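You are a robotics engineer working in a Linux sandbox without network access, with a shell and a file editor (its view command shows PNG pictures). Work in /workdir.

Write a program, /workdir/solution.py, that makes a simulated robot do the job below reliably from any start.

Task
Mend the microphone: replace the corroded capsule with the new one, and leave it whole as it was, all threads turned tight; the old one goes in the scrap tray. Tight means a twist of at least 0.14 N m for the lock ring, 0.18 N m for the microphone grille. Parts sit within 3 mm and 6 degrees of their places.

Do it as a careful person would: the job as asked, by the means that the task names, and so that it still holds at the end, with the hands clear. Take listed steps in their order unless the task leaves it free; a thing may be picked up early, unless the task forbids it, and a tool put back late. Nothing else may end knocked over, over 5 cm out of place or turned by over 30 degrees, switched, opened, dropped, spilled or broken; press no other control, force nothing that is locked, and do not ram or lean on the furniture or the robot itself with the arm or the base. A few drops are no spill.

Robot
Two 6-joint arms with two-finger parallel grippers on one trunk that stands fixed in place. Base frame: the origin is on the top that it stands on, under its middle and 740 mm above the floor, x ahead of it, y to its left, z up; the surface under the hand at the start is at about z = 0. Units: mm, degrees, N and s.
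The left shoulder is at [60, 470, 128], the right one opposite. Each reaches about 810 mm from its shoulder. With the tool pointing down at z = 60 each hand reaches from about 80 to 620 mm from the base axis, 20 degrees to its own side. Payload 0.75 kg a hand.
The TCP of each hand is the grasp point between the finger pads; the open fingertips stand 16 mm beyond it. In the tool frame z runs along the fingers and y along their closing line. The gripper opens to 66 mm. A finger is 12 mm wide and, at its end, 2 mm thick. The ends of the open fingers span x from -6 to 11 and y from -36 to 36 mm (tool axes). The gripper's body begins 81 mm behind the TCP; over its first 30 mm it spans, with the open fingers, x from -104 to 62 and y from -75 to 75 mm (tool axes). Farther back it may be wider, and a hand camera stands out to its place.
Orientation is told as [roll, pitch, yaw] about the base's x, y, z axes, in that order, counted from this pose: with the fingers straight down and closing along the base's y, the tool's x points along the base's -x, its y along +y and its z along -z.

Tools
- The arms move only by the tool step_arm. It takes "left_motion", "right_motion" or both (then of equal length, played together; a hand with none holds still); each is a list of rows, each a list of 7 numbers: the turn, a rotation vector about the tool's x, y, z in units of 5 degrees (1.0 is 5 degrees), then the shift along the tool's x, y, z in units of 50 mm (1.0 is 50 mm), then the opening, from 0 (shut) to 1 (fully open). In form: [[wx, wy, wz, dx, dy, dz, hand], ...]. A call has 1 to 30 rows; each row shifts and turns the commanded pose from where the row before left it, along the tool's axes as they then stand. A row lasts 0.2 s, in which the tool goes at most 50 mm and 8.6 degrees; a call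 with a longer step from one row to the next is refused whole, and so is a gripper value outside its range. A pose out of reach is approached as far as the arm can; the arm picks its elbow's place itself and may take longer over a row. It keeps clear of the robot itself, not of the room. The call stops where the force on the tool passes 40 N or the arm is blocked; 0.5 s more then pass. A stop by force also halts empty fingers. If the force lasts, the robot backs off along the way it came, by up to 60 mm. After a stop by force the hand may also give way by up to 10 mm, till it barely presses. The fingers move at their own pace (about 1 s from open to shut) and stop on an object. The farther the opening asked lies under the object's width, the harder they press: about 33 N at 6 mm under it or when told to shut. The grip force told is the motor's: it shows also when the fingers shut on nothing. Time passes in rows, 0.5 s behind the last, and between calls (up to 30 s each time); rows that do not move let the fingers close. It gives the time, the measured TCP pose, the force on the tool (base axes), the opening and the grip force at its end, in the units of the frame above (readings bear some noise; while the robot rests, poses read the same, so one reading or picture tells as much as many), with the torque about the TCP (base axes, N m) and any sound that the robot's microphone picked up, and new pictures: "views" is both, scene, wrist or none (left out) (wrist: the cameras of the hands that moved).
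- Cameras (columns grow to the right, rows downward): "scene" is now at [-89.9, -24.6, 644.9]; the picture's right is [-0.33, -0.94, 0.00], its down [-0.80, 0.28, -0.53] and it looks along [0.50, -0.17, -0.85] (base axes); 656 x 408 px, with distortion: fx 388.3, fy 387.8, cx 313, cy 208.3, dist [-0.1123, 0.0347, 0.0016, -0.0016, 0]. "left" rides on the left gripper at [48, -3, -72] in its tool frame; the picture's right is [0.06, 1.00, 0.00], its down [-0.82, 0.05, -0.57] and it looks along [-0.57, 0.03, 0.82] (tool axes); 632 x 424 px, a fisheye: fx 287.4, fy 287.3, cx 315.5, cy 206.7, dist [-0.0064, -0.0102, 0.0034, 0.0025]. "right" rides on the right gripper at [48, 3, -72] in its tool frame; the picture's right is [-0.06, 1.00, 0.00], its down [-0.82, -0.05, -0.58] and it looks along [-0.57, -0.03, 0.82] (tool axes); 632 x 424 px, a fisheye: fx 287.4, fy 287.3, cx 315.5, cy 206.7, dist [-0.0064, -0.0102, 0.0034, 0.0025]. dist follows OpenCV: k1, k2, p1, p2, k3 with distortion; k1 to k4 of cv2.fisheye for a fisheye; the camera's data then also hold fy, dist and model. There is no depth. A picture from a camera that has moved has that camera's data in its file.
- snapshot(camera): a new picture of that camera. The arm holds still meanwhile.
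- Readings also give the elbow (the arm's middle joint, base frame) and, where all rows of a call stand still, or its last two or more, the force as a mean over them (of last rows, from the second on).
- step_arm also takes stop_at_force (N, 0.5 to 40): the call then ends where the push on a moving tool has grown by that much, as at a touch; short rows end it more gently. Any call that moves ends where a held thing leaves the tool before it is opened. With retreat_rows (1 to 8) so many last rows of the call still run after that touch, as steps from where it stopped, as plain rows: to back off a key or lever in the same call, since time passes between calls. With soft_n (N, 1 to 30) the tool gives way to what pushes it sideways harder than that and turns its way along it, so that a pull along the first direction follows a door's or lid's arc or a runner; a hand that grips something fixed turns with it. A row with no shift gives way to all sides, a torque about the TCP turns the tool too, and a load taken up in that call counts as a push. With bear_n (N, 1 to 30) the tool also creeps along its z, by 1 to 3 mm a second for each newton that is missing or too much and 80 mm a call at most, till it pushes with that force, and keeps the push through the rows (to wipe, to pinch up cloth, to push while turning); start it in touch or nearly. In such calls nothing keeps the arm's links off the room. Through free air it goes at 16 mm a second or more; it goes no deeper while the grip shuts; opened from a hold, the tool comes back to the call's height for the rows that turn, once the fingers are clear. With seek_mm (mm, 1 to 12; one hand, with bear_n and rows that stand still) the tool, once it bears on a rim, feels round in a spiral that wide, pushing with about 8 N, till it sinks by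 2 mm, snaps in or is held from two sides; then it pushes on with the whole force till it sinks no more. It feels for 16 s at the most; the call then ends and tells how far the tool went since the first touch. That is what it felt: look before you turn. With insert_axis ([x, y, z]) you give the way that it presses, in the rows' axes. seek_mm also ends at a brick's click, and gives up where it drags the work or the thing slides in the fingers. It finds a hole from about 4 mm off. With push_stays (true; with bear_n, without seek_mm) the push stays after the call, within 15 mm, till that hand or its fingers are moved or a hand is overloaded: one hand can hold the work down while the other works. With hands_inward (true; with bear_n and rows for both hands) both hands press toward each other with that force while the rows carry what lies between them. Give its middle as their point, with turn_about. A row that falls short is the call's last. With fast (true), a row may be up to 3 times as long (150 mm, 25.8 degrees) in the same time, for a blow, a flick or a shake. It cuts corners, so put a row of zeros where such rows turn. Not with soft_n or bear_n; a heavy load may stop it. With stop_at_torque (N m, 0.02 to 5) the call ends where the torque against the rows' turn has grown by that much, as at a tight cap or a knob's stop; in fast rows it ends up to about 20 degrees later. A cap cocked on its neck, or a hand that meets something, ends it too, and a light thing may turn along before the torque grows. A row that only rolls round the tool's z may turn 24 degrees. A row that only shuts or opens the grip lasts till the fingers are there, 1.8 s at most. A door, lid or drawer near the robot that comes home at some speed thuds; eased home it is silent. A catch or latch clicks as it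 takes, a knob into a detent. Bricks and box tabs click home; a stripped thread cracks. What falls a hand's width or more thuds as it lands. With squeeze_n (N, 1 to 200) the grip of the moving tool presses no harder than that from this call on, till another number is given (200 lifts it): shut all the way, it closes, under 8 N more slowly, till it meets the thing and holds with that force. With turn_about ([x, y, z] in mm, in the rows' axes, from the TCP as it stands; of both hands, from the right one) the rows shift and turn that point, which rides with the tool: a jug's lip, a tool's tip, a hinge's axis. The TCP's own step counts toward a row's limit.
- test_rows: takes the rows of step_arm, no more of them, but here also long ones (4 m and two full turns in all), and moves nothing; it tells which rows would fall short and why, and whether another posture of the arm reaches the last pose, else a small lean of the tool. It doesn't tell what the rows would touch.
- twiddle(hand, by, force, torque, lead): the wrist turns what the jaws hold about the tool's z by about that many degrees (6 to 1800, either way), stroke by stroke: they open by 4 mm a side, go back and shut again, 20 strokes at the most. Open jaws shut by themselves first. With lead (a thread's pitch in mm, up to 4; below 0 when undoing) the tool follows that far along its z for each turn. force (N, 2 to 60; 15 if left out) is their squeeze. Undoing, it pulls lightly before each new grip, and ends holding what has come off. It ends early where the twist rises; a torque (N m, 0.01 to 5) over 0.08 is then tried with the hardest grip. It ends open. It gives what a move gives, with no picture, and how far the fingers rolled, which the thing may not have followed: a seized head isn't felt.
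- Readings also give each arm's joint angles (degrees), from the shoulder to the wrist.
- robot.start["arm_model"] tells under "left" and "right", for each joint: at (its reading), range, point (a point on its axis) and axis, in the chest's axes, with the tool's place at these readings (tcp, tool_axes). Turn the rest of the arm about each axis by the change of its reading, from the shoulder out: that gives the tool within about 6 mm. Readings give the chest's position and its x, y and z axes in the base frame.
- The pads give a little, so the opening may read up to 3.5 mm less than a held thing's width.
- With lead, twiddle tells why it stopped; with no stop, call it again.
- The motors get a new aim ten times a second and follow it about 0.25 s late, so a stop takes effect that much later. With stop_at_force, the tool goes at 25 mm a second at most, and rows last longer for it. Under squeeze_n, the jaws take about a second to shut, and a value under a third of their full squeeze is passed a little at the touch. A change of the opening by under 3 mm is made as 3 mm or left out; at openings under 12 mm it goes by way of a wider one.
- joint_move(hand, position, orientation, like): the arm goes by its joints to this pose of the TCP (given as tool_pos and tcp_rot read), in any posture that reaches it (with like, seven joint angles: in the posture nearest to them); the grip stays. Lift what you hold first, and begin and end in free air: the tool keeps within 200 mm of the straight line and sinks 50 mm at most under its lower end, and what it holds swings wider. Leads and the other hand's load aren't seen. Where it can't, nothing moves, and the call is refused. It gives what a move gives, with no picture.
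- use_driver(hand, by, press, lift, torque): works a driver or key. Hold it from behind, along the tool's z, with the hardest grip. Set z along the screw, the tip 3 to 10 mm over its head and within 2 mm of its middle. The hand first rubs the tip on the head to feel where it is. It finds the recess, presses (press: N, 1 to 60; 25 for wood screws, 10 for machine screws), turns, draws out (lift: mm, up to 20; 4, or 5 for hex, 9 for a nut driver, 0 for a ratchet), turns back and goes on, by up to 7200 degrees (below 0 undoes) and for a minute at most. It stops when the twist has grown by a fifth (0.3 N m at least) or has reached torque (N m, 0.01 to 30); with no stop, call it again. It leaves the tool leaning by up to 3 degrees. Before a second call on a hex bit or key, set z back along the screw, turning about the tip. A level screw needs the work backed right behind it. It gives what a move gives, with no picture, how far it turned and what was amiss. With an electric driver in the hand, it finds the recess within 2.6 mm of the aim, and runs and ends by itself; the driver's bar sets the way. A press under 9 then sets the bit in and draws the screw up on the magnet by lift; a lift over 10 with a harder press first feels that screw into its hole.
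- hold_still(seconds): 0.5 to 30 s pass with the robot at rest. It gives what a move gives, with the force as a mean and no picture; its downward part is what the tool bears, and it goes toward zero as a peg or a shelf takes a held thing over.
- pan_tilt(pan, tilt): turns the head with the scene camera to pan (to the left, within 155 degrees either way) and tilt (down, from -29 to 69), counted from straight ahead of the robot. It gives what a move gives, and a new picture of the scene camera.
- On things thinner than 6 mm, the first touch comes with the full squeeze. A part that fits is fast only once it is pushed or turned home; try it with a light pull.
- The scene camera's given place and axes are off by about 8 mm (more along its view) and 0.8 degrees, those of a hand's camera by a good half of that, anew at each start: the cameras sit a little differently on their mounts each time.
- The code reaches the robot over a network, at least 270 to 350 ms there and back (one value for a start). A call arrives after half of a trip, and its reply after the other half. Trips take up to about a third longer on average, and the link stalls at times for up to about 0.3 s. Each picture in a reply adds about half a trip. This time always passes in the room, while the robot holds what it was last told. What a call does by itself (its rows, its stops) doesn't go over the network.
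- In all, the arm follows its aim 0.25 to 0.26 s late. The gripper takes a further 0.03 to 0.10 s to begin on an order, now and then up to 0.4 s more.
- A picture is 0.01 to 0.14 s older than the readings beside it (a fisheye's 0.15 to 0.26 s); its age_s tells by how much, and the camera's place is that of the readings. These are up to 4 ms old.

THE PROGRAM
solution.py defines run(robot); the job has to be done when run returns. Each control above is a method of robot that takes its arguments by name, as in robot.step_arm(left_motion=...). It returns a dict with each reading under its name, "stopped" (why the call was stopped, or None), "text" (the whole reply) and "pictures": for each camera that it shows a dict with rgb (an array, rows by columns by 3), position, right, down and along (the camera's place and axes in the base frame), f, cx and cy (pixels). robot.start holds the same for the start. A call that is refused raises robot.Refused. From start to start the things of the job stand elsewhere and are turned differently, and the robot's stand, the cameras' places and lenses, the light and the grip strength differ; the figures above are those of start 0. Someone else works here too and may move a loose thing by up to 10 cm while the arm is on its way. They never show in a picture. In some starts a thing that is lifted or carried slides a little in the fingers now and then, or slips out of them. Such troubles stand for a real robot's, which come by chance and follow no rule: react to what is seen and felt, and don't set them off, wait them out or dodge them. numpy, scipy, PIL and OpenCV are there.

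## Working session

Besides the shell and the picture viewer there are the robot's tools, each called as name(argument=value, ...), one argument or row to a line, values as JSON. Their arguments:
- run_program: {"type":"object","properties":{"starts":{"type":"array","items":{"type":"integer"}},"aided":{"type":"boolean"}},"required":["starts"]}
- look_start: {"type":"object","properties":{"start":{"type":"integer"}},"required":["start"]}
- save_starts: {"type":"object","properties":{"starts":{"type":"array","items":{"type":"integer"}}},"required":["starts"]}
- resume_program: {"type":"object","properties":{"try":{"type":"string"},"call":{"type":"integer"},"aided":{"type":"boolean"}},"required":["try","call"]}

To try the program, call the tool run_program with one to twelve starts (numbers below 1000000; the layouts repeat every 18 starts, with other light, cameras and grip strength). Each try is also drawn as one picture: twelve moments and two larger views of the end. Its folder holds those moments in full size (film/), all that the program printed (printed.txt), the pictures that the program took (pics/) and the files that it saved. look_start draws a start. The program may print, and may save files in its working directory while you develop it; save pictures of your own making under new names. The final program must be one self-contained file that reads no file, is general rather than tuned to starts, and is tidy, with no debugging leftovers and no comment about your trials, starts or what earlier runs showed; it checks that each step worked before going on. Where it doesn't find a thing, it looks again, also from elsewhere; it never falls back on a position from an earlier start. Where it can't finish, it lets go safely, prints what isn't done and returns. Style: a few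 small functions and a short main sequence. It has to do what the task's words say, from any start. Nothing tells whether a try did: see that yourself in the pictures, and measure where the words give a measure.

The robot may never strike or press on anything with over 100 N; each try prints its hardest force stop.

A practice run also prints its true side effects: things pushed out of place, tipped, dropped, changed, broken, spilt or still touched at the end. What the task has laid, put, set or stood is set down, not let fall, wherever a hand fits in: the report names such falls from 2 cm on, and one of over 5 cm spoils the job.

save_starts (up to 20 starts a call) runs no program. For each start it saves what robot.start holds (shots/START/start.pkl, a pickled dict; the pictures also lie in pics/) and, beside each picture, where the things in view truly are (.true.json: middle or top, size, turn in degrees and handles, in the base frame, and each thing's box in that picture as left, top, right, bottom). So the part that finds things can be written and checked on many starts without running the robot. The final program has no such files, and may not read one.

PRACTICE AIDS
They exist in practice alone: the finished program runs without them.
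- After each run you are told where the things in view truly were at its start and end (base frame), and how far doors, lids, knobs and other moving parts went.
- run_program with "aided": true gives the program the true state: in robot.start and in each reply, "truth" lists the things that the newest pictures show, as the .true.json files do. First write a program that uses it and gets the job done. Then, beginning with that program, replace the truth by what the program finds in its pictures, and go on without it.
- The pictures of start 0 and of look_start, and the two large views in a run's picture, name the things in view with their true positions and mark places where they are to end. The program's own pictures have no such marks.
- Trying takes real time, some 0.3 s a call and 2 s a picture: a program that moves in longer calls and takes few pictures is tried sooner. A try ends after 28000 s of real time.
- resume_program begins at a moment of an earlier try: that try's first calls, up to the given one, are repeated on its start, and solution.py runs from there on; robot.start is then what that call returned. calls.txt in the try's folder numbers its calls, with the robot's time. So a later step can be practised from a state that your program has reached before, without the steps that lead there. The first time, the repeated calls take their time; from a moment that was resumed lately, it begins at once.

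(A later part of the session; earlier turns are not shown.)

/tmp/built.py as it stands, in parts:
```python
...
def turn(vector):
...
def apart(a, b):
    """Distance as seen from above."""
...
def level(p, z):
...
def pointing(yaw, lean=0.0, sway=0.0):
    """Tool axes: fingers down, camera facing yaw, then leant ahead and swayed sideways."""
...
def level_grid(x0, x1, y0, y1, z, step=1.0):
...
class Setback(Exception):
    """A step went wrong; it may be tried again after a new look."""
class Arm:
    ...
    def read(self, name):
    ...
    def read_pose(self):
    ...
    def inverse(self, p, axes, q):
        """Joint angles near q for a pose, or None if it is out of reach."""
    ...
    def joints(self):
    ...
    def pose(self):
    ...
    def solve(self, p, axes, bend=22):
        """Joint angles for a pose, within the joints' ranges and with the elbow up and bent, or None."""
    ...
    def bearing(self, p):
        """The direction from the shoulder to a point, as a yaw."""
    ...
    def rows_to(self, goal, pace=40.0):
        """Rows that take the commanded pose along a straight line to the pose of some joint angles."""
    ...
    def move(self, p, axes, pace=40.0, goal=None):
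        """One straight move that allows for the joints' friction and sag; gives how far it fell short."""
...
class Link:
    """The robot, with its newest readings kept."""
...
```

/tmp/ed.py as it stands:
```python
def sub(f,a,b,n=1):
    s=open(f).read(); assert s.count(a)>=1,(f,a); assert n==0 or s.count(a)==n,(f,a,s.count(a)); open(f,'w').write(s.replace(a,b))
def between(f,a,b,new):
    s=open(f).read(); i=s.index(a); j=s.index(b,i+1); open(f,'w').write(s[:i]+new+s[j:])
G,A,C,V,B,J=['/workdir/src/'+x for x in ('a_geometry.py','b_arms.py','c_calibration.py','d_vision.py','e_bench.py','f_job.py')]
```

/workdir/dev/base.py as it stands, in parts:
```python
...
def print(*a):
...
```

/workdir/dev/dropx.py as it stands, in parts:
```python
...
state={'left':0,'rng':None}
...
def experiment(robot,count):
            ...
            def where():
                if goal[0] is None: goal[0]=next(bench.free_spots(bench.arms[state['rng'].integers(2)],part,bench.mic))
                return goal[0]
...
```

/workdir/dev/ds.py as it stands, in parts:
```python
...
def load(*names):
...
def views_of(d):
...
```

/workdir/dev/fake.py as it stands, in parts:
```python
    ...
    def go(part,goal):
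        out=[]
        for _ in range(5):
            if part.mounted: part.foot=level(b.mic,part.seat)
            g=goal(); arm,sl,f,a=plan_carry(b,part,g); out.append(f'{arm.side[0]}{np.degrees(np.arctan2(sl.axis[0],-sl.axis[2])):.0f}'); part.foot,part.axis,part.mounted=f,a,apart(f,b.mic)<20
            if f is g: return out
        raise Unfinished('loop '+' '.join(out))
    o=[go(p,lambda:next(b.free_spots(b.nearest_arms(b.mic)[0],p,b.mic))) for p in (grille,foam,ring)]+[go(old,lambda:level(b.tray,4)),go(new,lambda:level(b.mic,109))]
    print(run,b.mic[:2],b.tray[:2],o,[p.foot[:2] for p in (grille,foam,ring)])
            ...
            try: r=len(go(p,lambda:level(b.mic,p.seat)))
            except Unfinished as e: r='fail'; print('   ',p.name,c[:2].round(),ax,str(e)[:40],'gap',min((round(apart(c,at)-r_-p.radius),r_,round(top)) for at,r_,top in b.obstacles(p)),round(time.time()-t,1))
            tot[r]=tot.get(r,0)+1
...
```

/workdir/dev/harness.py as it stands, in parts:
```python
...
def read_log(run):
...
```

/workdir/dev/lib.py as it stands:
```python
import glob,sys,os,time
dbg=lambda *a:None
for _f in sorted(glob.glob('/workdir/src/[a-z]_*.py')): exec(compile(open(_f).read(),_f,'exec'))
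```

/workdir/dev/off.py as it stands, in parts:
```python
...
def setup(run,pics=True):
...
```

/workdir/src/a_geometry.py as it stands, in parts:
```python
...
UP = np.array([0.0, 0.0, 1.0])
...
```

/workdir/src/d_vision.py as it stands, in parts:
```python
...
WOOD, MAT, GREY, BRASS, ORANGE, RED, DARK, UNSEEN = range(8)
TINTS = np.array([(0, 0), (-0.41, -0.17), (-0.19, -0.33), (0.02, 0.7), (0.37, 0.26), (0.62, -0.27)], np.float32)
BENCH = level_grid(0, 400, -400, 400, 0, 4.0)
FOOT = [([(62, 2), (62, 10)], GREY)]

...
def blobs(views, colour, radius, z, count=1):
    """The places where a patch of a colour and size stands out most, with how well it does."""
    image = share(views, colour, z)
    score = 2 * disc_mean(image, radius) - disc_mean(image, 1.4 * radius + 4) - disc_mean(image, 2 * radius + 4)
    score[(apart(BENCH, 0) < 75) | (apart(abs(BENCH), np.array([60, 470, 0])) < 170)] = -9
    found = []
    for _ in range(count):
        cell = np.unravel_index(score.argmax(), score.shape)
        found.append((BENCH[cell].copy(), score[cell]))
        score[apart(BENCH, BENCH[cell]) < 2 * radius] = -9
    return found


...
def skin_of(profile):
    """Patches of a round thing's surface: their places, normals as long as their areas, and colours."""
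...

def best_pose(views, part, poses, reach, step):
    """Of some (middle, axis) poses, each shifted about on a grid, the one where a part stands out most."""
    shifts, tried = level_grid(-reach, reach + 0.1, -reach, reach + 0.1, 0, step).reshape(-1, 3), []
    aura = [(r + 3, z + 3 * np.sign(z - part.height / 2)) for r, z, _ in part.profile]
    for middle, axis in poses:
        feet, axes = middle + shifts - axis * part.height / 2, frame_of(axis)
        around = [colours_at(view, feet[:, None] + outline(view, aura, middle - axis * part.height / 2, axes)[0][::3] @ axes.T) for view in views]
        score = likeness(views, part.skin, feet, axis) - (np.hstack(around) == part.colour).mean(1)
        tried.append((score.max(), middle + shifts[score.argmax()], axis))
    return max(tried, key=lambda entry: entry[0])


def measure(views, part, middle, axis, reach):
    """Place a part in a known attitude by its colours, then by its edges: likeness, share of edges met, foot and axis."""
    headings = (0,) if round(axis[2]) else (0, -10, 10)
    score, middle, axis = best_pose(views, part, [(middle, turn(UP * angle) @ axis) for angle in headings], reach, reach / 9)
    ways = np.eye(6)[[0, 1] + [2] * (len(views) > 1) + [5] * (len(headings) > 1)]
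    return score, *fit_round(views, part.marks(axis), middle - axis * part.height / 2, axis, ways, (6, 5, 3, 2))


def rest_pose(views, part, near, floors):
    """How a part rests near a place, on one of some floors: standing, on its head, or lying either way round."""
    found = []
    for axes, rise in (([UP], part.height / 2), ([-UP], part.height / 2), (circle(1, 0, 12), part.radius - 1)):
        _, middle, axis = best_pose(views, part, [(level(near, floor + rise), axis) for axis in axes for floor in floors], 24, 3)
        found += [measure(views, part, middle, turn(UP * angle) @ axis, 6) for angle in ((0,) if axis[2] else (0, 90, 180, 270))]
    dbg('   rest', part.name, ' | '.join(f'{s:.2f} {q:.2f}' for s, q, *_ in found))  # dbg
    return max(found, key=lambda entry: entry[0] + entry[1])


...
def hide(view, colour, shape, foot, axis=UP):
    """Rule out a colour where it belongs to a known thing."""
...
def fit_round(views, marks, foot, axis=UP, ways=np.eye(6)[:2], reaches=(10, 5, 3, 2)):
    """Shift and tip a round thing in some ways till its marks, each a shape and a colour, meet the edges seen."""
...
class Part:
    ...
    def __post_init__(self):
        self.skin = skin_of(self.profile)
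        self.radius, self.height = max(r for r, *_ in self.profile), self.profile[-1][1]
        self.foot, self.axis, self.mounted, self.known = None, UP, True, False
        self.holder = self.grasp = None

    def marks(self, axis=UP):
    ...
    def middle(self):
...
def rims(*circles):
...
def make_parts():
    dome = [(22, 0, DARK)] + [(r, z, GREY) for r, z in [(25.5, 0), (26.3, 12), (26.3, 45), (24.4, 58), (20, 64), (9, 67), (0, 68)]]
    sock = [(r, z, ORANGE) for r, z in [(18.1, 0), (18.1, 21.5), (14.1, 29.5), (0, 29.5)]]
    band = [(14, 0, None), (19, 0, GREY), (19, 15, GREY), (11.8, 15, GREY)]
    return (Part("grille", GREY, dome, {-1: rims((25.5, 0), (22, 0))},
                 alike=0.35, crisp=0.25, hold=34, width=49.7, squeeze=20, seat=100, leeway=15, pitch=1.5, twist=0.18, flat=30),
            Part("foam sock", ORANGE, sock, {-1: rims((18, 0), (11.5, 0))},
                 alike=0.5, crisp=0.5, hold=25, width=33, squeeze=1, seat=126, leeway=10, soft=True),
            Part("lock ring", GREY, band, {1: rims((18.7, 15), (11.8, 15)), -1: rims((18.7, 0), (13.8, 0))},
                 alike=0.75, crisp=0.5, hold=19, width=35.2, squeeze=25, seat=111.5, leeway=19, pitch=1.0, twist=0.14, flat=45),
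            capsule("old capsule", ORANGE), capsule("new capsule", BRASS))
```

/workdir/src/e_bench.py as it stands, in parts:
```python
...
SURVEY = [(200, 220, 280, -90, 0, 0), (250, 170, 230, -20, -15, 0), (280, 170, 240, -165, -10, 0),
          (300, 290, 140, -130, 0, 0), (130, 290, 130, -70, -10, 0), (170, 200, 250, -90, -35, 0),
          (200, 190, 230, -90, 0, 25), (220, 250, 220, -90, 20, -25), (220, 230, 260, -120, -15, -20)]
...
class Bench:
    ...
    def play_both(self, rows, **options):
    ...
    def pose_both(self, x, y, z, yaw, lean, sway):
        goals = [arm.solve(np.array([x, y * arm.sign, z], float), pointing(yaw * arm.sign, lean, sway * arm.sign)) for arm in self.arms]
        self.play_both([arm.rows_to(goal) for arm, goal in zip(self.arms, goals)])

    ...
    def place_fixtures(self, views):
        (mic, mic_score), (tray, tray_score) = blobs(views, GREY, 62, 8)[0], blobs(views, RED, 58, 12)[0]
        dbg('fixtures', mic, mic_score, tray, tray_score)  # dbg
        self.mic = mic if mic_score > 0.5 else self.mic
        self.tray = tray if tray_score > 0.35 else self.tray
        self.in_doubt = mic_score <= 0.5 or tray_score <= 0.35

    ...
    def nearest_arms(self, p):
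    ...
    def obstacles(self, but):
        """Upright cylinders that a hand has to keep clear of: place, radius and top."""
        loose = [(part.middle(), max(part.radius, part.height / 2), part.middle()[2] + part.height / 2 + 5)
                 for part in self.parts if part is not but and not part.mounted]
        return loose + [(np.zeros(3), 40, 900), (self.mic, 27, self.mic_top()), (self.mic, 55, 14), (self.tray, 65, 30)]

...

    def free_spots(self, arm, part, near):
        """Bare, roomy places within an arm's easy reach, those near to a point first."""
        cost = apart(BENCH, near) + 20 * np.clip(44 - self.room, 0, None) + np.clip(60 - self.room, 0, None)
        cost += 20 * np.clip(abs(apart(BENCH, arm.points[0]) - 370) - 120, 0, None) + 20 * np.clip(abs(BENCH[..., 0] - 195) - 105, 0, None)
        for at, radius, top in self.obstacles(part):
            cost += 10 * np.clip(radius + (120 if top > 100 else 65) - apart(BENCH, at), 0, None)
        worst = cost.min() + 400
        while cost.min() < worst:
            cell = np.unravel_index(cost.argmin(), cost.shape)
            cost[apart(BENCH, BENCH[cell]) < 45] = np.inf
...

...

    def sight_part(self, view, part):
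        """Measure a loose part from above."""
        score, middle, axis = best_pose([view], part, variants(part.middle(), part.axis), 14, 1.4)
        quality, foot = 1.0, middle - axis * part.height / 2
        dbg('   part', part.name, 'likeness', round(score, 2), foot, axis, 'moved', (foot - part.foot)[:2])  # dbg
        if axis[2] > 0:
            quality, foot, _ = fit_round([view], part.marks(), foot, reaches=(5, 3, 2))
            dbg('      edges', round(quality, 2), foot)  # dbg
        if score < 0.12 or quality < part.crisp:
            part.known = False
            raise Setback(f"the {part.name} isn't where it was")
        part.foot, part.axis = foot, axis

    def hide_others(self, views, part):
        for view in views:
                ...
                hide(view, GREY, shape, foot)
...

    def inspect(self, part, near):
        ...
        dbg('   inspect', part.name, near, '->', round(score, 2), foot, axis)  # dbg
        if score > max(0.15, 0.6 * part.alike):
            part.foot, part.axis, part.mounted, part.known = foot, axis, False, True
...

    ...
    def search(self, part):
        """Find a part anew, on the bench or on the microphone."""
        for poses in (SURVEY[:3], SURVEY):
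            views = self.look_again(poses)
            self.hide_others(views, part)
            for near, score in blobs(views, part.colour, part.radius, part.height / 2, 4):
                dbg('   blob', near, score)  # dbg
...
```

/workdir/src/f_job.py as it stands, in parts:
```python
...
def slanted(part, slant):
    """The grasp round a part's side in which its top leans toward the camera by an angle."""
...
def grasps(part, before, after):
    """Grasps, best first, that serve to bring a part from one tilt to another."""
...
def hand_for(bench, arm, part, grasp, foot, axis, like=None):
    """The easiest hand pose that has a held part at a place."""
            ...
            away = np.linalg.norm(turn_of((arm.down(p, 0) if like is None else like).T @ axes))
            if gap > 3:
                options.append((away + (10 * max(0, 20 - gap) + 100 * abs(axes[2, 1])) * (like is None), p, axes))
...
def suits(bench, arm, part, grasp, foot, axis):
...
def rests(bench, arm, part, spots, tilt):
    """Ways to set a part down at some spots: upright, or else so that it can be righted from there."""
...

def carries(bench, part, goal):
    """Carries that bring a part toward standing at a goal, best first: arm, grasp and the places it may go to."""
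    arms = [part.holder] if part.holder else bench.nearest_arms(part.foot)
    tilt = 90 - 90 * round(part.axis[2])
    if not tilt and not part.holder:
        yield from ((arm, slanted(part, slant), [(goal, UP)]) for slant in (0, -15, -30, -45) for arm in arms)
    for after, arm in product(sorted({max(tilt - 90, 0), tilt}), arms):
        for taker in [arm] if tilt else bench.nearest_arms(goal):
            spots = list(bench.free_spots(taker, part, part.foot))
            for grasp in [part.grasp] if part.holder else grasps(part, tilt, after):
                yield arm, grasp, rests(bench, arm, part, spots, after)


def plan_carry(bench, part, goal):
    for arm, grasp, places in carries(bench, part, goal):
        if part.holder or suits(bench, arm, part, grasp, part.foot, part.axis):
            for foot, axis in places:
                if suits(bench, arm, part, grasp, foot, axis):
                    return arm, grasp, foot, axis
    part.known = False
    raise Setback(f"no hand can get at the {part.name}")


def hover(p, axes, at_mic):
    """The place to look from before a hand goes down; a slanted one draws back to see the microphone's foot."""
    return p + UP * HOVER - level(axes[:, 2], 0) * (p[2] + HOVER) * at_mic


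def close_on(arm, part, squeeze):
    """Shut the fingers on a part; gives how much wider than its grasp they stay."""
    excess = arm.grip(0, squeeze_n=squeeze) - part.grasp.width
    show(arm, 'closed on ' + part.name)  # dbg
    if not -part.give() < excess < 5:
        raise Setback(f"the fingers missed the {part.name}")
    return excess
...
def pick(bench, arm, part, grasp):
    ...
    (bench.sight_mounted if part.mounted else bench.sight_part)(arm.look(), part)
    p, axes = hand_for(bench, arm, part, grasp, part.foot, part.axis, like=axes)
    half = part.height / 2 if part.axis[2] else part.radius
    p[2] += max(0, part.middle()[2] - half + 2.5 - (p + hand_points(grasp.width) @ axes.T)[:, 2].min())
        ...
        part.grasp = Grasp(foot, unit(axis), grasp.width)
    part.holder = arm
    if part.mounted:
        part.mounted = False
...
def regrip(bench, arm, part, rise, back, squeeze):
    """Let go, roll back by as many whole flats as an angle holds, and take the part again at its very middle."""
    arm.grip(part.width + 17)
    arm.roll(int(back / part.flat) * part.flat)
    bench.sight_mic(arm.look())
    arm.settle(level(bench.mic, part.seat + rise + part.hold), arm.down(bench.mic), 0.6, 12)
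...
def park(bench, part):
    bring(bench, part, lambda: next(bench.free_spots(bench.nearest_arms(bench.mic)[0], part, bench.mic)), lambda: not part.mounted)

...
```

```bash
cd /workdir; exec 2>&1; cat > dev/cmd.py <<'E'
# commanded (integrated rows) against read pose, and joints
from off import *
run,a,b=sys.argv[1],int(sys.argv[2]),int(sys.argv[3]); log=read_log('/workdir/runs/'+run)
class Rb: start=fat(log[0][2])
link=Link(Rb); arms={s:Arm(link,s) for s in ('left','right')}
for i,(n,k,r) in enumerate(log[1:b+1],1):
    if 'left_tool_pos' not in r: continue
    link.reading=r
    for s,arm in arms.items():
        if s+'_motion' not in k: continue
        p,R=arm.aim
        for row in k[s+'_motion']: p=p+R@np.array(row[3:6])*50; R=R@turn(np.array(row[:3])*5)
        arm.aim=arm.read_pose() if r['stopped'] else (p,R)
        if i>=a:
            q=arm.joints(); qc=arm.inverse(*arm.aim,q)
            print(i,s[0],len(k[s+'_motion']),'cmd-read',(arm.aim[0]-arm.read_pose()[0]).round(1),'dq',(qc-q).round(2),'q',q.round(1),'F',r[s+'_wrist_force'],r[s+'_width'])
E
cd dev; python cmd.py 034_start14 143 155; python cmd.py 033_start8 258 264;  python cmd.py 033_start8 400 406
```

```text
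143 l 1 cmd-read [-0.3  1.1 -5.5] dq [-0.17  0.21  0.69  0.45 -0.4  -0.21] q [74.8 33.6 58.4 -0.7 90.1  0.4] F [-0.2, -0.9, 2.0] 65.7
144 l 7 cmd-read [ 0.1  1.6 -1.9] dq [-0.15 -0.05  0.44  0.23 -0.04 -0.87] q [  74.8   33.8   58.8   -0.5   89.6 -148.9] F [1.3, -4.0, 2.3] 65.7
145 l 1 cmd-read [-0.   1.5 -1.6] dq [-0.13 -0.03  0.36  0.23  0.03 -0.86] q [  74.7   33.8   58.8   -0.5   89.5 -148.9] F [1.4, -2.3, 3.1] 65.7
146 l 1 cmd-read [-0.1  1.2  7.1] dq [-0.06 -1.2   0.68  0.09 -0.43 -0.42] q [  74.9   33.8   58.8   -0.5   90.2 -148.9] F [0.6, -2.7, -0.4] 65.7
147 l 1 cmd-read [ 0.   1.1 10. ] dq [-0.11 -1.42  0.5   0.18 -0.28 -0.58] q [  74.9   33.8   59.1   -0.6   89.3 -148.8] F [3.6, -11.1, 0.8] 65.7
148 l 1 cmd-read [ 0.1 -0.1 13.2] dq [-0.13 -1.48 -0.02  0.29 -0.09 -0.5 ] q [  74.9   33.6   58.7   -0.6   89.8 -149.1] F [0.8, -0.8, -2.6] 65.7
149 l 1 cmd-read [-0.3  2.1  8.9] dq [-0.14 -1.54  0.91  0.27 -0.42 -0.24] q [  74.9   33.6   58.8   -0.6   89.7 -149.1] F [2.9, -11.8, 0.9] 65.7
150 l 1 cmd-read [-1.1  1.8  9.1] dq [-0.06 -1.44  0.71  0.32 -0.24 -0.27] q [  74.8   33.5   59.    -0.7   89.5 -149. ] F [3.2, -13.1, 1.9] 49.8
151 l 6 cmd-read [-12.6  -1.6   9.3] dq [ 1.09 -1.09  0.06  0.84  0.45 -0.18] q [ 73.7  33.1  59.6  -1.2  88.9 -99.1] F [4.1, -2.0, -0.2] 46.5
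152 l 17 cmd-read [-8.1  1.7  1.7] dq [ 0.66 -0.51  0.56  0.43  0.49  0.45] q [ 74.1  32.5  59.2  -0.7  88.8 165.3] F [4.4, -5.8, -1.9] 45.0
153 l 1 cmd-read [-2.1  0.7  1.7] dq [ 0.06 -0.42  0.39  0.37 -0.08 -0.14] q [ 74.7  32.4  59.3  -0.7  89.4 165.9] F [0.5, 1.9, -0.8] 66.0
154 l 16 cmd-read [-12.1  -4.3   2.8] dq [ 1.13 -0.4   0.14  0.82 -0.39 -1.27] q [  73.6   32.4   59.6   -1.2   89.7 -162.9] F [3.8, -0.5, 1.5] 66.0
155 l 1 cmd-read [-12.4  -3.8   2.9] dq [ 1.16 -0.35  0.03  0.78 -0.11 -1.04] q [  73.6   32.4   59.7   -1.1   89.4 -163.1] F [4.8, -3.9, 2.3] 66.0
258 r 1 cmd-read [-1.6 -1.5  8.5] dq [-0.07 -1.4   0.75  0.41 -0.27 -0.21] q [  63.1   33.5   59.     0.4   89.3 -153.1] F [2.0, 6.0, -0.8] 52.1
259 r 1 cmd-read [-0.3  0.8  9.9] dq [-0.11 -1.32  0.36  0.48 -0.62 -0.19] q [  63.1   33.5   58.3    0.6   90.1 -153.1] F [-0.8, -2.2, -3.1] 52.1
260 r 1 cmd-read [-0.6 -1.7  7.5] dq [-0.16 -1.55  1.2   0.33 -0.84 -0.18] q [  63.1   33.5   58.6    0.6   89.6 -153.1] F [5.5, 9.7, 1.8] 52.1
261 r 1 cmd-read [-0.3 -1.7  7.7] dq [-0.18 -1.39  0.9   0.32 -0.53 -0.04] q [  63.1   33.4   58.9    0.6   89.5 -153.3] F [4.6, 10.7, 0.9] 52.1
262 r 1 cmd-read [-0.3 -1.   9.9] dq [-0.06 -1.26  0.25  0.1  -0.01 -0.01] q [  63.    33.3   59.5    0.8   89.  -153.3] F [1.0, 1.8, -1.0] 35.1
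263 r 27 cmd-read [-5.   4.2  6.9] dq [ 0.51 -1.13  0.59  0.54 -1.08 -0.11] q [ 62.4  33.2  59.6   0.4  89.6 162.1] F [2.4, 2.0, 1.2] 35.4
264 r 1 cmd-read [-4.9  3.9  7. ] dq [ 0.46 -1.08  0.48  0.6  -0.9  -0.25] q [ 62.5  33.1  59.8   0.3  89.4 162.2] F [-1.1, -2.3, -1.4] 52.1
400 r 1 cmd-read [ 2.4  1.7 -6.1] dq [ 0.01  0.94 -0.43 -0.38 -0.27  1.33] q [  61.8   31.8   60.5    0.8   89.3 -138. ] F [-3.6, -8.1, -2.3] 65.9
401 r 1 cmd-read [-0.3  0.9 -7.7] dq [ 0.06  0.68  0.33  0.03 -0.53  1.37] q [  61.9   32.2   60.6    0.2   89.1 -138. ] F [-1.8, -3.2, -0.9] 65.9
402 r 1 cmd-read [-1.3  1.6  4.4] dq [ 0.12 -0.63  0.23  0.23 -0.5   1.41] q [  61.8   32.3   60.6    0.5   89.1 -138.1] F [3.6, 4.8, -1.1] 65.9
403 r 1 cmd-read [-1.7  1.1  4.8] dq [ 0.13 -0.73  0.31  0.27 -0.42  1.31] q [  61.9   32.2   60.7    0.5   89.  -137.9] F [5.2, 8.6, -0.1] 65.9
404 r 1 cmd-read [-0.8  1.2  5.7] dq [ 0.07 -0.56 -0.15  0.2  -0.06  1.26] q [  61.9   32.    61.1    0.5   88.6 -137.8] F [6.4, 11.2, -0.1] 50.0
405 r 30 cmd-read [0. 0. 0.] dq [0. 0. 0. 0. 0. 0.] q [61.1 31.9 61.2  0.5 88.8 32.3] F [-3.7, -6.3, 0.4] 50.2
406 r 1 cmd-read [0.4 0.6 0.2] dq [-0.03 -0.06  0.06  0.06 -0.28  0.07] q [61.1 32.  61.2  0.5 89.1 32.2] F [-2.1, -3.3, -1.0] 65.9
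```

```bash
cd /workdir/dev; exec 2>&1
python - <<'E'
exec(open('/tmp/ed.py').read())
sub(V,"{-1: rims((18, 0), (11.5, 0))}","{-1: rims((11.5, 0))}")
sub(V,"BENCH = level_grid(0, 400, -400, 400, 0, 4.0)","BENCH = level_grid(-80, 420, -460, 460, 0, 4.0)")
sub(V,"score[(apart(BENCH, 0) < 75) | (apart(abs(BENCH), np.array([60, 470, 0])) < 170)] = -9",
      "score[np.min([apart(BENCH, at) - size for at, size, _ in BODY], axis=0) < radius] = -9")
sub(V,"FOOT = [","BODY = [(np.zeros(3), 40, 900)] + [(np.array([60.0, y, 0]), *size) for y in (-470, 470) for size in ((135, 55), (75, 230))]\nFOOT = [")
sub(V,'''    return score, *fit_round(views, part.marks(axis), middle - axis * part.height / 2, axis, ways, (6, 5, 3, 2))
''','''    quality, foot, axis = fit_round(views, part.marks(axis), middle - axis * part.height / 2, axis, ways, (6, 5, 3, 2))
    return score + quality, foot, axis
''')
sub(V,"by its colours, then by its edges: likeness, share of edges met, foot and axis.","by its colours, then by its edges: how well both agree, foot and axis.")
sub(V,"""' | '.join(f'{s:.2f} {q:.2f}' for s, q, *_ in found)""","""' '.join(f'{s:.2f}' for s, *_ in found)""")
sub(V,"    return max(found, key=lambda entry: entry[0] + entry[1])\n","    return best(found)\n")
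sub(V,"    return max(tried, key=lambda entry: entry[0])\n","    return best(tried)\n")
sub(V,"def best_pose(",'''def best(entries):
    return max(entries, key=lambda entry: entry[0])


def best_pose(''')
sub(V,"        self.holder = self.grasp = None\n","        self.holder, self.grasp, self.misses = None, None, 0\n")
# bench
sub(B,'''        self.play_both([arm.rows_to(goal) for arm, goal in zip(self.arms, goals)])''','''        self.play_both([[] if goal is None else arm.rows_to(goal) for arm, goal in zip(self.arms, goals)])''')
sub(B,"loose + [(np.zeros(3), 40, 900), (self.mic, 27","loose + BODY + [(self.mic, 27")
between(B,"    def sight_part(self, view, part):","    def hide_others(",'''    def sight_part(self, view, part):
        """Measure a loose part before or after a hand is on it, and check which way up it is."""
        self.hide_others([view], part)
        ways = [part.axis, -part.axis] if round(part.axis[2]) else [part.axis]
        score, foot, axis = best([measure([view], part, part.middle(), axis, 14) for axis in ways])
        dbg('   part', part.name, 'score', round(score, 2), foot, axis, 'moved', (foot - part.foot)[:2])  # dbg
        if score < part.plain or axis @ part.axis < 0:
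            part.known = False
            raise Setback(f"the {part.name} isn't where it was")
        part.foot, part.axis = foot, axis

''')
sub(B,"        if score > max(0.15, 0.6 * part.alike):","        if score > part.plain:")
sub(V,"        self.skin = skin_of(self.profile)\n","        self.skin, self.plain = skin_of(self.profile), 0.9 * (self.alike + self.crisp)\n")
sub(B,'''        for poses in (SURVEY[:3], SURVEY):
''','''        for poses, count in ((SURVEY[:3], 1), (SURVEY, 5)):
''')
sub(B,"part.height / 2, 4):","part.height / 2, count):")
# job
sub(J,"            if gap > 3:","            if gap > (6 if like is None else 1):")
between(J,"def plan_carry(","def hover(",'''def plan_carry(bench, part, goal):
    """The best carry that a hand can do; each second pick that fails moves on to another arm or grasp."""
    plans, choice = {}, part.misses // 2
    for arm, grasp, places in carries(bench, part, goal):
        if (arm, *grasp.axis) not in plans and (part.holder or suits(bench, arm, part, grasp, part.foot, part.axis)):
            if place := next((place for place in places if suits(bench, arm, part, grasp, *place)), None):
                plans[arm, *grasp.axis] = arm, grasp, *place
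            if len(plans) > choice:
                break
    if not plans:
        part.known = False
        raise Setback(f"no hand can get at the {part.name}")
    return list(plans.values())[choice % len(plans)]


''')
sub(J,'''    p, axes = hand_for(bench, arm, part, grasp, part.foot, part.axis, like=axes)
    half =''','''    part.misses += 1
    p, axes = hand_for(bench, arm, part, grasp, part.foot, part.axis, like=axes)
    half =''')
sub(J,"    part.holder = arm\n    if part.mounted:","    part.holder, part.misses = arm, 0\n    if part.mounted:")
sub(J,'''and take the part again at its very middle."""''','''and take the part again at its very middle.

    The hand then bears down a little, so that the microphone keeps its footing.
    """''')
sub(J,'''    close_on(arm, part, squeeze)


def unscrew''','''    close_on(arm, part, squeeze)
    p, axes = arm.pose()
    arm.move(p - UP * 1.5, axes)


def unscrew''')
E
cat > ev3.py <<'E'
from ds import *
D=load(*sys.argv[2:]); P={p.name:p for p in make_parts()}
def hide_all(vs,d,part):
    for v in vs:
        if d['mic']:
            m=level(np.array(d['mic'],float),0)
            for shape in ([(64,2),(64,10)],[(25,0),(25,120)]): hide(v,GREY,shape,m)
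        hide(v,GREY,[(50,0),(50,40)],np.zeros(3))
for d in D:
    if d['name'][0] not in sys.argv[1] or not d['hit']: continue
    part=P[d['name']]; vs=views_of(d); hide_all(vs,d,part)
    s,f,a=rest_pose(vs,part,level(d['near'],0),[0,8.5]); m=f+a*part.height/2; out=[]
    for v in vs:
        s1,f1,a1=measure([v],part,m+[4,-3,0],a,14); s2=measure([v],part,m+[4,-3,0],-a,14)[0]
        out.append(f"{s1:.2f}/{s2:.2f} {np.linalg.norm(f1+a1*part.height/2-m):.1f}"+(f" {np.degrees(np.arccos(min(1,a1@a))):.0f}d" if not round(a[2]) else ''))
    print(d['run'][9:],d['n'],d['name'][0],'ULI'[d['kind']],f'{s:.2f}',' | '.join(out))
E
(python ev3.py gl d34 > /tmp/a.txt & python ev3.py fn d34 > /tmp/b.txt; wait); cat /tmp/a.txt /tmp/b.txt | sort -k3,4 -s
```

```text
5 373 f I 1.92 1.94/1.52 0.2 | 1.94/1.54 0.3 | 1.90/1.48 0.1
12 260 f I 1.73 1.94/1.48 0.4 | 1.96/1.50 0.3 | 1.89/1.45 1.2
3 297 f L 1.43 1.59/1.36 0.4 1d | 1.84/1.61 1.3 1d | 1.77/1.35 0.6 1d
3 405 f L 1.72 1.94/1.48 0.1 0d | 1.56/1.33 0.4 0d | 1.68/1.28 0.5 0d
14 342 f L 1.51 1.80/1.41 0.6 1d | 1.93/1.36 0.7 1d | 1.76/1.45 0.8 1d
14 447 f L 1.39 1.74/1.53 0.2 0d | 1.49/1.29 1.2 3d | 1.66/1.34 0.8 0d
14 464 f L 1.32 1.46/1.22 0.6 2d | 1.42/1.31 1.0 3d | 1.64/1.45 1.0 0d
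17 221 f L 1.85 1.95/1.36 0.2 0d | 1.87/1.49 0.2 0d | 1.83/1.40 0.2 0d
17 238 f L 1.83 1.98/1.36 0.2 0d | 1.87/1.41 0.3 0d | 1.84/1.40 0.4 0d
17 258 f L 1.83 1.91/1.28 0.1 0d | 1.82/1.51 0.3 0d | 1.87/1.42 0.2 0d
17 441 f L 1.87 1.95/1.36 0.1 0d | 1.86/1.47 0.1 0d | 1.81/1.49 0.1 0d
17 464 f L 1.84 1.89/1.41 0.1 0d | 1.83/1.52 0.3 0d | 1.86/1.44 0.2 0d
17 487 f L 1.86 1.92/1.44 0.2 0d | 1.85/1.52 0.2 0d | 1.82/1.46 0.1 0d
12 348 f U 1.43 1.85/1.14 0.9 | 1.82/1.18 0.6 | 1.79/1.08 0.8
1 98 g I 1.60 1.69/0.56 0.4 | 1.72/0.46 0.3 | 1.60/0.32 0.2
7 201 g I 1.61 1.63/0.49 0.4 | 1.76/0.56 0.0 | 1.65/0.43 0.3
7 226 g I 1.55 1.71/0.48 0.4 | 1.57/0.56 0.2 | 1.61/0.44 0.3
7 247 g I 1.48 1.63/0.48 0.3 | 1.71/0.48 0.7 | 1.61/0.37 0.2
7 290 g I 1.60 1.62/0.55 0.4 | 1.74/0.52 0.3 | 1.63/0.43 0.1
7 332 g I 1.62 1.61/0.35 0.4 | 1.74/0.55 0.1 | 1.67/0.49 0.2
7 377 g I 1.04 1.23/0.50 4.0 | 1.02/0.48 2.7 | 1.06/0.40 1.1
7 422 g I 0.79 1.26/0.51 4.4 | 0.80/0.51 0.2 | 0.68/0.30 8.6
7 465 g I 1.21 1.67/0.50 0.9 | 1.57/0.54 0.6 | 1.62/0.63 0.4
12 94 g I 1.65 1.69/0.92 0.2 | 1.70/0.91 0.1 | 1.59/0.70 0.3
12 132 g I 1.39 1.71/0.47 0.5 | 1.59/0.35 0.5 | 1.60/0.42 0.5
3 105 g L 1.51 1.53/1.38 0.4 1d | 1.58/1.40 0.4 0d | 1.50/1.17 0.1 0d
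3 196 g L 1.35 1.55/1.16 0.2 1d | 1.60/1.39 1.0 1d | 1.53/1.27 1.5 0d
9 93 g L 1.41 1.68/1.30 0.4 1d | 1.69/1.25 1.3 1d | 1.51/1.25 1.1 0d
14 275 g L 1.28 1.27/1.29 2.3 2d | 1.45/1.40 0.7 0d | 1.49/1.25 0.9 0d
17 107 g L 1.13 1.17/1.13 0.4 1d | 0.86/0.85 0.9 3d | 1.32/1.00 0.2 0d
17 124 g L 1.00 1.08/1.05 3.1 2d | 0.99/0.90 0.1 0d | 0.93/0.87 6.2 2d
5 79 g U 1.07 1.18/0.39 0.2 | 0.70/0.50 1.5 | 1.43/0.50 0.1
5 180 g U 1.28 1.37/0.49 0.1 | 1.18/0.49 0.2 | 1.33/0.41 0.2
9 164 g U 1.18 1.39/0.56 0.7 | 1.42/0.65 0.7 | 1.30/0.52 1.2
17 172 g U 1.14 1.30/0.58 0.2 | 1.20/0.49 0.2 | 1.22/0.53 0.7
3 530 l I 1.71 1.81/1.52 0.1 | 1.70/1.45 0.0 | 1.73/1.57 0.1
3 574 l I 1.60 1.64/1.34 0.1 | 1.63/1.54 0.2 | 1.71/1.46 0.2
5 500 l U 1.87 1.96/1.23 0.1 | 2.00/1.29 0.1 | 1.86/1.16 0.3
5 540 l U 1.87 1.98/1.29 0.2 | 2.00/1.25 0.1 | 1.86/1.14 0.2
3 587 n L 0.90 1.04/1.04 1.3 0d | 0.94/0.84 0.1 3d | 0.96/0.86 0.1 0d
5 664 n L 1.09 0.99/0.86 1.1 0d | 1.21/1.08 1.5 1d | 1.28/1.03 0.4 0d
12 672 n L 1.00 0.88/0.81 0.9 1d | 1.17/1.07 0.2 1d | 1.22/1.09 0.6 1d
12 726 n L 1.06 1.08/0.81 0.3 2d | 1.19/1.03 0.6 1d | 1.23/1.10 1.4 3d
12 819 n L 1.03 1.23/1.15 0.9 0d | 1.07/0.82 0.3 3d | 1.18/1.10 0.1 0d
5 553 n U 1.36 1.14/0.58 0.4 | 1.50/0.67 0.0 | 1.41/0.63 0.0
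5 601 n U 1.39 1.16/0.60 0.3 | 1.49/0.71 0.0 | 1.40/0.61 0.2
17 636 n U 1.21 1.17/0.57 0.2 | 1.49/0.70 0.2 | 1.12/0.45 1.1
```

```bash
cd /workdir/dev; exec 2>&1; sed -i 's/except Unfinished as e: r=/except (Unfinished,Setback) as e: r=/' fake.py; cat > fx.py <<'E'
from off import *
for run in sys.argv[1:]:
    log,arms,views=setup(run,()); T={t['name']:t.get('centre') for t in log[0][2]['truth'] if 'centre' in t}; out=[]
    for n,c,r,z in (('desk microphone',GREY,62,8),('scrap tray',RED,58,12),('new capsule',BRASS,12,22)):
        (a,s),(b,s2)=blobs(views[:18],c,r,z,2); out.append(f"{apart(a,np.array(T[n])) if n in T else -1:.0f}mm {s:.2f}/{s2:.2f}@{b[0]:.0f},{b[1]:.0f}")
    print(run,' | '.join(out))
E
(python fx.py 033_start{0,2,4,6,8,10,11,13,15,16} > /tmp/a.txt & python fake.py 5 034_start{1,3,5,9} > /tmp/b.txt; wait); cat /tmp/a.txt /tmp/b.txt | cut -c1-220
```

```text
033_start0 4mm 0.88/0.53@416,308 | 5mm 0.84/0.00@212,296 | 3mm 0.58/0.17@92,92
033_start2 1mm 0.91/0.15@144,-176 | 1mm 0.84/0.00@196,308 | 2mm 0.60/0.07@224,196
033_start4 7mm 0.88/0.18@220,-316 | 7mm 0.65/0.00@244,276 | 16mm 0.30/0.21@112,116
033_start6 1mm 0.90/0.13@340,-196 | 4mm 0.91/0.00@200,324 | 6mm 0.42/0.13@108,180
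033_start8 4mm 0.88/0.14@344,-192 | 3mm 0.84/0.00@264,-424 | 4mm 0.59/0.11@140,16
033_start10 9mm 0.94/0.39@416,352 | 7mm 0.90/0.00@168,284 | 11mm 0.50/0.22@124,188
033_start11 3mm 0.88/0.16@204,212 | 7mm 0.67/0.00@260,316 | 4mm 0.33/0.05@184,216
033_start13 3mm 0.92/0.59@416,308 | 7mm 0.67/0.00@180,288 | 1mm 0.55/0.11@80,136
033_start15 1mm 0.92/0.17@184,-208 | 7mm 0.89/0.00@292,-416 | 6mm 0.35/0.03@156,132
033_start16 1mm 0.92/0.66@416,188 | 6mm 0.80/0.00@216,320 | 2mm 0.52/0.13@104,132
034_start1 [212.  52.] [ 248. -136.] [['l0'], ['l0'], ['l0'], ['r-15'], ['l0']] [array([ 92., 140.]), array([284., 212.]), array([300., 296.])]
    lock ring [111. -30.] [0.12 0.99 0.  ] loop r-120 r45 r-30 r-30 r-30 gap (56, 40, 900) 12.2
    lock ring [ 84. -57.] [0.32 0.95 0.  ] loop r135 r45 r-30 r-30 r-30 gap (43, 40, 900) 11.3
    lock ring [95. 48.] [-0.47 -0.88  0.  ] no hand can get at the lock ring gap (39, 34.0, 73) 0.4
    new capsule [275.  -2.] [-0.98 -0.18  0.  ] no hand can get at the new capsule gap (14, 55, 14) 0.3
034_start3 [152.  36.] [ 184. -136.] [['l0'], ['l0'], ['l0'], ['r0'], ['l90', 'l45', 'l0']] [array([288.,  92.]), array([232., 208.]), array([236., 292.])]
034_start5 [164.  -4.] [ 272. -192.] [['r0'], ['r0'], ['r0'], ['r0'], ['l0']] [array([ 108., -140.]), array([300., -60.]), array([ 148., -232.])]
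034_start9 [156. -84.] [ 148. -232.] [['r0'], ['r0'], ['r0'], ['r0'], ['r0']] [array([ 292., -140.]), array([296., -40.]), array([ 280., -240.])]
    lock ring [ 93. 118.] [0. 0. 1.] loop l0 l0 l0 l0 l0 gap (91, 40, 900) 62.1
    lock ring [252. -82.] [-0. -0. -1.] loop l135 l45 l0 l0 l0 gap (17, 34.0, 73) 33.3
    lock ring [114. 230.] [0. 0. 1.] loop l0 l0 l0 l0 l0 gap (92, 135, 55) 56.3
    lock ring [130.  35.] [1.   0.08 0.  ] loop l45 l0 l0 l0 l0 gap (47, 55, 14) 43.8
    lock ring [263. 130.] [-0.77 -0.64  0.  ] loop l45 l0 l0 l0 l0 gap (136, 18.1, 34) 48.3
{1: 15, 3: 28, 4: 2, 2: 26, 'fail': 9}
```

```bash
cd /workdir/dev; exec 2>&1
python - <<'E'
exec(open('/tmp/ed.py').read())
between(B,"    def free_spots(self","        for at, radius, top in self.obstacles(part):\n            cost",'''    def free_spots(self, arms, part, near):
        """Bare, roomy places within the easy reach of some arms, those near to a point first."""
        cost = apart(BENCH, near) + 20 * np.clip(44 - self.room, 0, None) + np.clip(60 - self.room, 0, None)
        cost += 20 * np.clip(abs(BENCH[..., 0] - 195) - 105, 0, None)
        for arm in arms:
            cost += 20 * len(arms) * np.clip(abs(apart(BENCH, arm.points[0]) - 370) - 120, 0, None)
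''')
sub(J,"bench.free_spots(taker, part, part.foot)","bench.free_spots({arm, taker}, part, part.foot)")
sub(J,"bench.free_spots(bench.nearest_arms(bench.mic)[0], part","bench.free_spots(bench.nearest_arms(bench.mic)[:1], part")
sub(B,"mic_score > 0.5 ","mic_score > 0.7 "); sub(B,"mic_score <= 0.5","mic_score <= 0.7")
sub('/workdir/dev/fake.py',"b.nearest_arms(b.mic)[0],p","b.nearest_arms(b.mic)[:1],p")
sub('/workdir/dev/dropx.py',"bench.free_spots(bench.arms[state['rng'].integers(2)],part","bench.free_spots(bench.nearest_arms(bench.mic)[:1],part")
E
grep -h fixtures ../runs/03[34]*/dbg.txt | sed -E 's/\[[^]]*\]//g' | awk '{printf "%.2f/%.2f ",$2,$3}' | tr ' ' '\n' | sort | head -12 | tr '\n' ' '; echo
(python fake.py 6 034_start{9,3} > /tmp/a.txt & python fake.py 6 034_start{1,7,5} > /tmp/b.txt; wait); cat /tmp/a.txt /tmp/b.txt | cut -c1-200
```

```text
0.62/0.65 0.64/0.71 0.67/0.64 0.68/0.66 0.69/0.70 0.72/0.54 0.72/0.64 0.72/0.67 0.73/0.75 0.75/0.62 0.75/0.85 0.75/0.90 
034_start9 [156. -84.] [ 148. -232.] [['r0'], ['r0'], ['r0'], ['r0'], ['r0']] [array([ 292., -140.]), array([296., -40.]), array([ 280., -240.])]
    lock ring [ 84. -57.] [0.84 0.54 0.  ] no hand can get at the lock ring gap (3, 55, 14) 0.3
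    lock ring [ 227. -121.] [0. 0. 1.] no hand can get at the lock ring gap (6, 55, 14) 0.8
034_start3 [152.  36.] [ 184. -136.] [['l0'], ['l0'], ['l0'], ['r0'], ['l90', 'l45', 'l0']] [array([288.,  92.]), array([232., 208.]), array([236., 292.])]
    new capsule [316.  37.] [0.34 0.94 0.  ] no hand can get at the new capsule gap (15, 34.0, 73) 0.2
{1: 14, 2: 11, 3: 17, 4: 3, 'fail': 3}
034_start1 [212.  52.] [ 248. -136.] [['l0'], ['l0'], ['l0'], ['r-15'], ['l0']] [array([ 92., 140.]), array([284., 212.]), array([300., 296.])]
    grille [ 175. -219.] [-0.99 -0.16  0.  ] loop r45 r-30 r-30 r-30 r-30 gap (19, 65, 30) 3.0
    grille [154.  -8.] [ 0.77 -0.64  0.  ] loop r-90 r45 r-30 r-30 r-30 gap (3, 55, 14) 2.1
    lock ring [ 132. -269.] [0.32 0.95 0.  ] loop r45 r-30 r-30 r-30 r-30 gap (60, 135, 55) 2.9
    lock ring [95. 48.] [-0. -0. -1.] no hand can get at the lock ring gap (39, 34.0, 73) 0.4
    lock ring [324. -81.] [-0.69 -0.72  0.  ] loop r90 r45 r-30 r-30 r-30 gap (10, 65, 30) 2.8
    lock ring [320. -36.] [0. 0. 1.] loop r-30 r-30 r-30 r-30 r-30 gap (40, 65, 30) 2.7
    lock ring [205. -45.] [ 1.   -0.03  0.  ] loop r180 r45 r-30 r-30 r-30 gap (17, 65, 30) 2.5
    lock ring [326. -24.] [ 0.05 -1.    0.  ] loop r45 r-30 r-30 r-30 r-30 gap (53, 65, 30) 2.7
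034_start7 [176.  64.] [ 200. -132.] [['l0'], ['l0'], ['l0'], ['r-15'], ['l0']] [array([284., 212.]), array([ 88., 180.]), array([252., 308.])]
    grille [329. -78.] [0. 0. 1.] loop r-30 r-30 r-30 r-30 r-30 gap (48, 65, 30) 2.6
    grille [ 299. -213.] [-0.83  0.56  0.  ] loop r90 r45 r-30 r-30 r-30 gap (36, 65, 30) 2.6
    grille [ 316. -274.] [-0.86  0.51  0.  ] loop r45 r-30 r-30 r-30 r-30 gap (92, 65, 30) 3.0
    grille [ 294. -294.] [-0.66  0.75  0.  ] loop r45 r-30 r-30 r-30 r-30 gap (96, 65, 30) 3.2
    lock ring [91. 92.] [-0.3  -0.96  0.  ] no hand can get at the lock ring gap (15, 55, 14) 0.3
    lock ring [ 325. -224.] [-0. -0. -1.] loop r135 r45 r-30 r-30 r-30 gap (71, 65, 30) 2.9
    lock ring [ 86. -72.] [-0. -0. -1.] loop r135 r45 r-30 r-30 r-30 gap (45, 65, 30) 2.5
    new capsule [329. 255.] [-0.01 -1.    0.  ] no hand can get at the new capsule gap (15, 34.0, 82) 0.2
034_start5 [164.  -4.] [ 272. -192.] [['r0'], ['r0'], ['r0'], ['r0'], ['l0']] [array([ 108., -140.]), array([300., -60.]), array([ 148., -232.])]
    foam sock [ 156. -187.] [-0.47 -0.88  0.  ] no hand can get at the foam sock gap (8, 19, 20) 0.2
    foam sock [ 94. -63.] [-0.98  0.17  0.  ] no hand can get at the foam sock gap (19, 55, 14) 0.2
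    new capsule [ 90. -14.] [0. 0. 1.] no hand can get at the new capsule gap (7, 55, 14) 0.9
{1: 17, 3: 19, 'fail': 19, 2: 16, 4: 1}
```

```bash
cd /workdir/dev; exec 2>&1
python - <<'E'
exec(open('/tmp/ed.py').read())
sub(B,"mic_score > 0.7 ","mic_score > 0.5 "); sub(B,"mic_score <= 0.7","mic_score <= 0.5")
sub(V,"axis=0) < radius] = -9\n","axis=0) < radius] = -9\n    score[-radius // 8:] = -9\n")
sub(V,"score[-radius // 8:] = -9","score[BENCH[..., 0] > BENCH[-1, 0, 0] - radius / 2] = -9")
between(J,"def carries(","def plan_carry(",'''def carries(bench, part, goal):
    """Carries that bring a part toward standing at a goal, best first: arm, grasp and the places it may go to."""
    arms = [part.holder] if part.holder else bench.nearest_arms(part.foot)
    tilt, takers = 90 - 90 * round(part.axis[2]), []
    if not tilt and not part.holder:
        yield from ((arm, slanted(part, slant), [(goal, UP)]) for slant in (0, -15, -30, -45) for arm in arms)
        arms = bench.nearest_arms(goal)
        takers = arms[:1]
    for after, arm in product(sorted({max(tilt - 90, 0), tilt}), arms):
        spots = list(bench.free_spots({arm, *takers}, part, part.foot))
        for grasp in [part.grasp] if part.holder else grasps(part, tilt, after):
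            yield arm, grasp, rests(bench, arm, part, spots, after)


''')
E
(python fake.py 6 034_start{9,3} > /tmp/a.txt; python fx.py 033_start{0,13,16} >> /tmp/a.txt & python fake.py 6 034_start{1,7} > /tmp/b.txt; wait); cat /tmp/a.txt /tmp/b.txt | cut -c1-200
```

```text
034_start9 [156. -84.] [ 148. -232.] [['r0'], ['r0'], ['r0'], ['r0'], ['r0']] [array([ 292., -140.]), array([296., -40.]), array([ 280., -240.])]
    lock ring [ 84. -57.] [0.84 0.54 0.  ] no hand can get at the lock ring gap (3, 55, 14) 0.3
    lock ring [ 227. -121.] [0. 0. 1.] no hand can get at the lock ring gap (6, 55, 14) 0.5
034_start3 [152.  36.] [ 184. -136.] [['l0'], ['l0'], ['l0'], ['r0'], ['l90', 'l45', 'l0']] [array([288.,  92.]), array([232., 208.]), array([236., 292.])]
    new capsule [316.  37.] [0.34 0.94 0.  ] no hand can get at the new capsule gap (15, 34.0, 73) 0.2
{1: 14, 2: 11, 3: 17, 4: 3, 'fail': 3}
033_start0 4mm 0.88/0.33@384,304 | 5mm 0.84/0.00@212,296 | 3mm 0.58/0.17@92,92
033_start13 3mm 0.92/0.35@384,308 | 7mm 0.67/0.00@180,288 | 1mm 0.55/0.11@80,136
033_start16 1mm 0.92/0.32@384,184 | 6mm 0.80/0.00@216,320 | 2mm 0.52/0.13@104,132
034_start1 [212.  52.] [ 248. -136.] [['l0'], ['l0'], ['l0'], ['r-15'], ['l0']] [array([ 92., 140.]), array([284., 212.]), array([300., 296.])]
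    grille [ 175. -219.] [-0.99 -0.16  0.  ] loop r45 r-30 r-30 r-30 r-30 gap (19, 65, 30) 5.7
    lock ring [ 132. -269.] [0.32 0.95 0.  ] loop r45 r-30 r-30 r-30 r-30 gap (60, 135, 55) 5.6
    lock ring [95. 48.] [-0. -0. -1.] no hand can get at the lock ring gap (39, 34.0, 73) 0.5
    lock ring [324. -81.] [-0.69 -0.72  0.  ] loop r90 r45 r-30 r-30 r-30 gap (10, 65, 30) 5.5
034_start7 [176.  64.] [ 200. -132.] [['l0'], ['l0'], ['l0'], ['r-15'], ['l0']] [array([284., 212.]), array([ 88., 180.]), array([252., 308.])]
    grille [ 299. -213.] [-0.83  0.56  0.  ] loop r90 r45 r-30 r-30 r-30 gap (36, 65, 30) 6.6
    grille [ 316. -274.] [-0.86  0.51  0.  ] loop r45 r-30 r-30 r-30 r-30 gap (92, 65, 30) 6.4
    grille [ 294. -294.] [-0.66  0.75  0.  ] loop r45 r-30 r-30 r-30 r-30 gap (96, 65, 30) 7.5
    lock ring [91. 92.] [-0.3  -0.96  0.  ] no hand can get at the lock ring gap (15, 55, 14) 0.3
    lock ring [ 325. -224.] [-0. -0. -1.] loop r135 r45 r-30 r-30 r-30 gap (71, 65, 30) 6.5
    lock ring [ 86. -72.] [-0. -0. -1.] loop r135 r45 r-30 r-30 r-30 gap (45, 65, 30) 4.9
    new capsule [329. 255.] [-0.01 -1.    0.  ] no hand can get at the new capsule gap (15, 34.0, 82) 0.2
{1: 12, 3: 15, 'fail': 11, 4: 3, 2: 7}
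```

```bash
cd /workdir/dev; exec 2>&1; sed -i "s/:.0f}'); part.foot/:.0f}@{f[0]:.0f},{f[1]:.0f}'); part.foot/; s/str(e)\[:40\]/str(e)[:90]/" fake.py; python fake.py 6 034_start1 | cut -c1-200; python - <<'E'
from off import *
log,arms,views=setup('034_start1',())
for arm in arms:
  for sl in (0,-15,-30,-45):
    for z in (19,205):
        best_=0
        for d in range(400,700,5):
            p=level(arm.points[0],z)+np.array([0.4,-0.917*arm.sign,0])*d
            if any(arm.solve(p,pointing(arm.bearing(p)+tw,l),36) is not None for tw,l in ((0,sl),(0,-sl))): best_=d
        print(arm.side[0],sl,z,best_,end=' | ')
  print()
E
```

```text
034_start1 [212.  52.] [ 248. -136.] [['l0@92,140'], ['l0@284,212'], ['l0@300,296'], ['r-15@248,-136'], ['l0@212,52']] [array([ 92., 140.]), array([284., 212.]), array([300., 296.])]
    grille [ 175. -219.] [-0.99 -0.16  0.  ] loop r45@196,-256 r-30@112,-16 r-30@112,-16 r-30@112,-16 r-30@112,-16 gap (19, 65, 30) 5.7
    lock ring [ 132. -269.] [0.32 0.95 0.  ] loop r45@140,-232 r-30@112,-16 r-30@112,-16 r-30@112,-16 r-30@112,-16 gap (60, 135, 55) 5.4
    lock ring [95. 48.] [-0. -0. -1.] no hand can get at the lock ring gap (39, 34.0, 73) 0.4
    lock ring [324. -81.] [-0.69 -0.72  0.  ] loop r90@306,-251 r45@300,-256 r-30@112,-16 r-30@112,-16 r-30@112,-16 gap (10, 65, 30) 5.2
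{1: 8, 3: 7, 'fail': 4, 4: 2, 2: 3}
l 0 19 580 | l 0 205 515 | l -15 19 630 | l -15 205 570 | l -30 19 680 | l -30 205 630 | l -45 19 695 | l -45 205 685 | 
r 0 19 580 | r 0 205 520 | r -15 19 630 | r -15 205 575 | r -30 19 685 | r -30 205 630 | r -45 19 695 | r -45 205 685 | 
```

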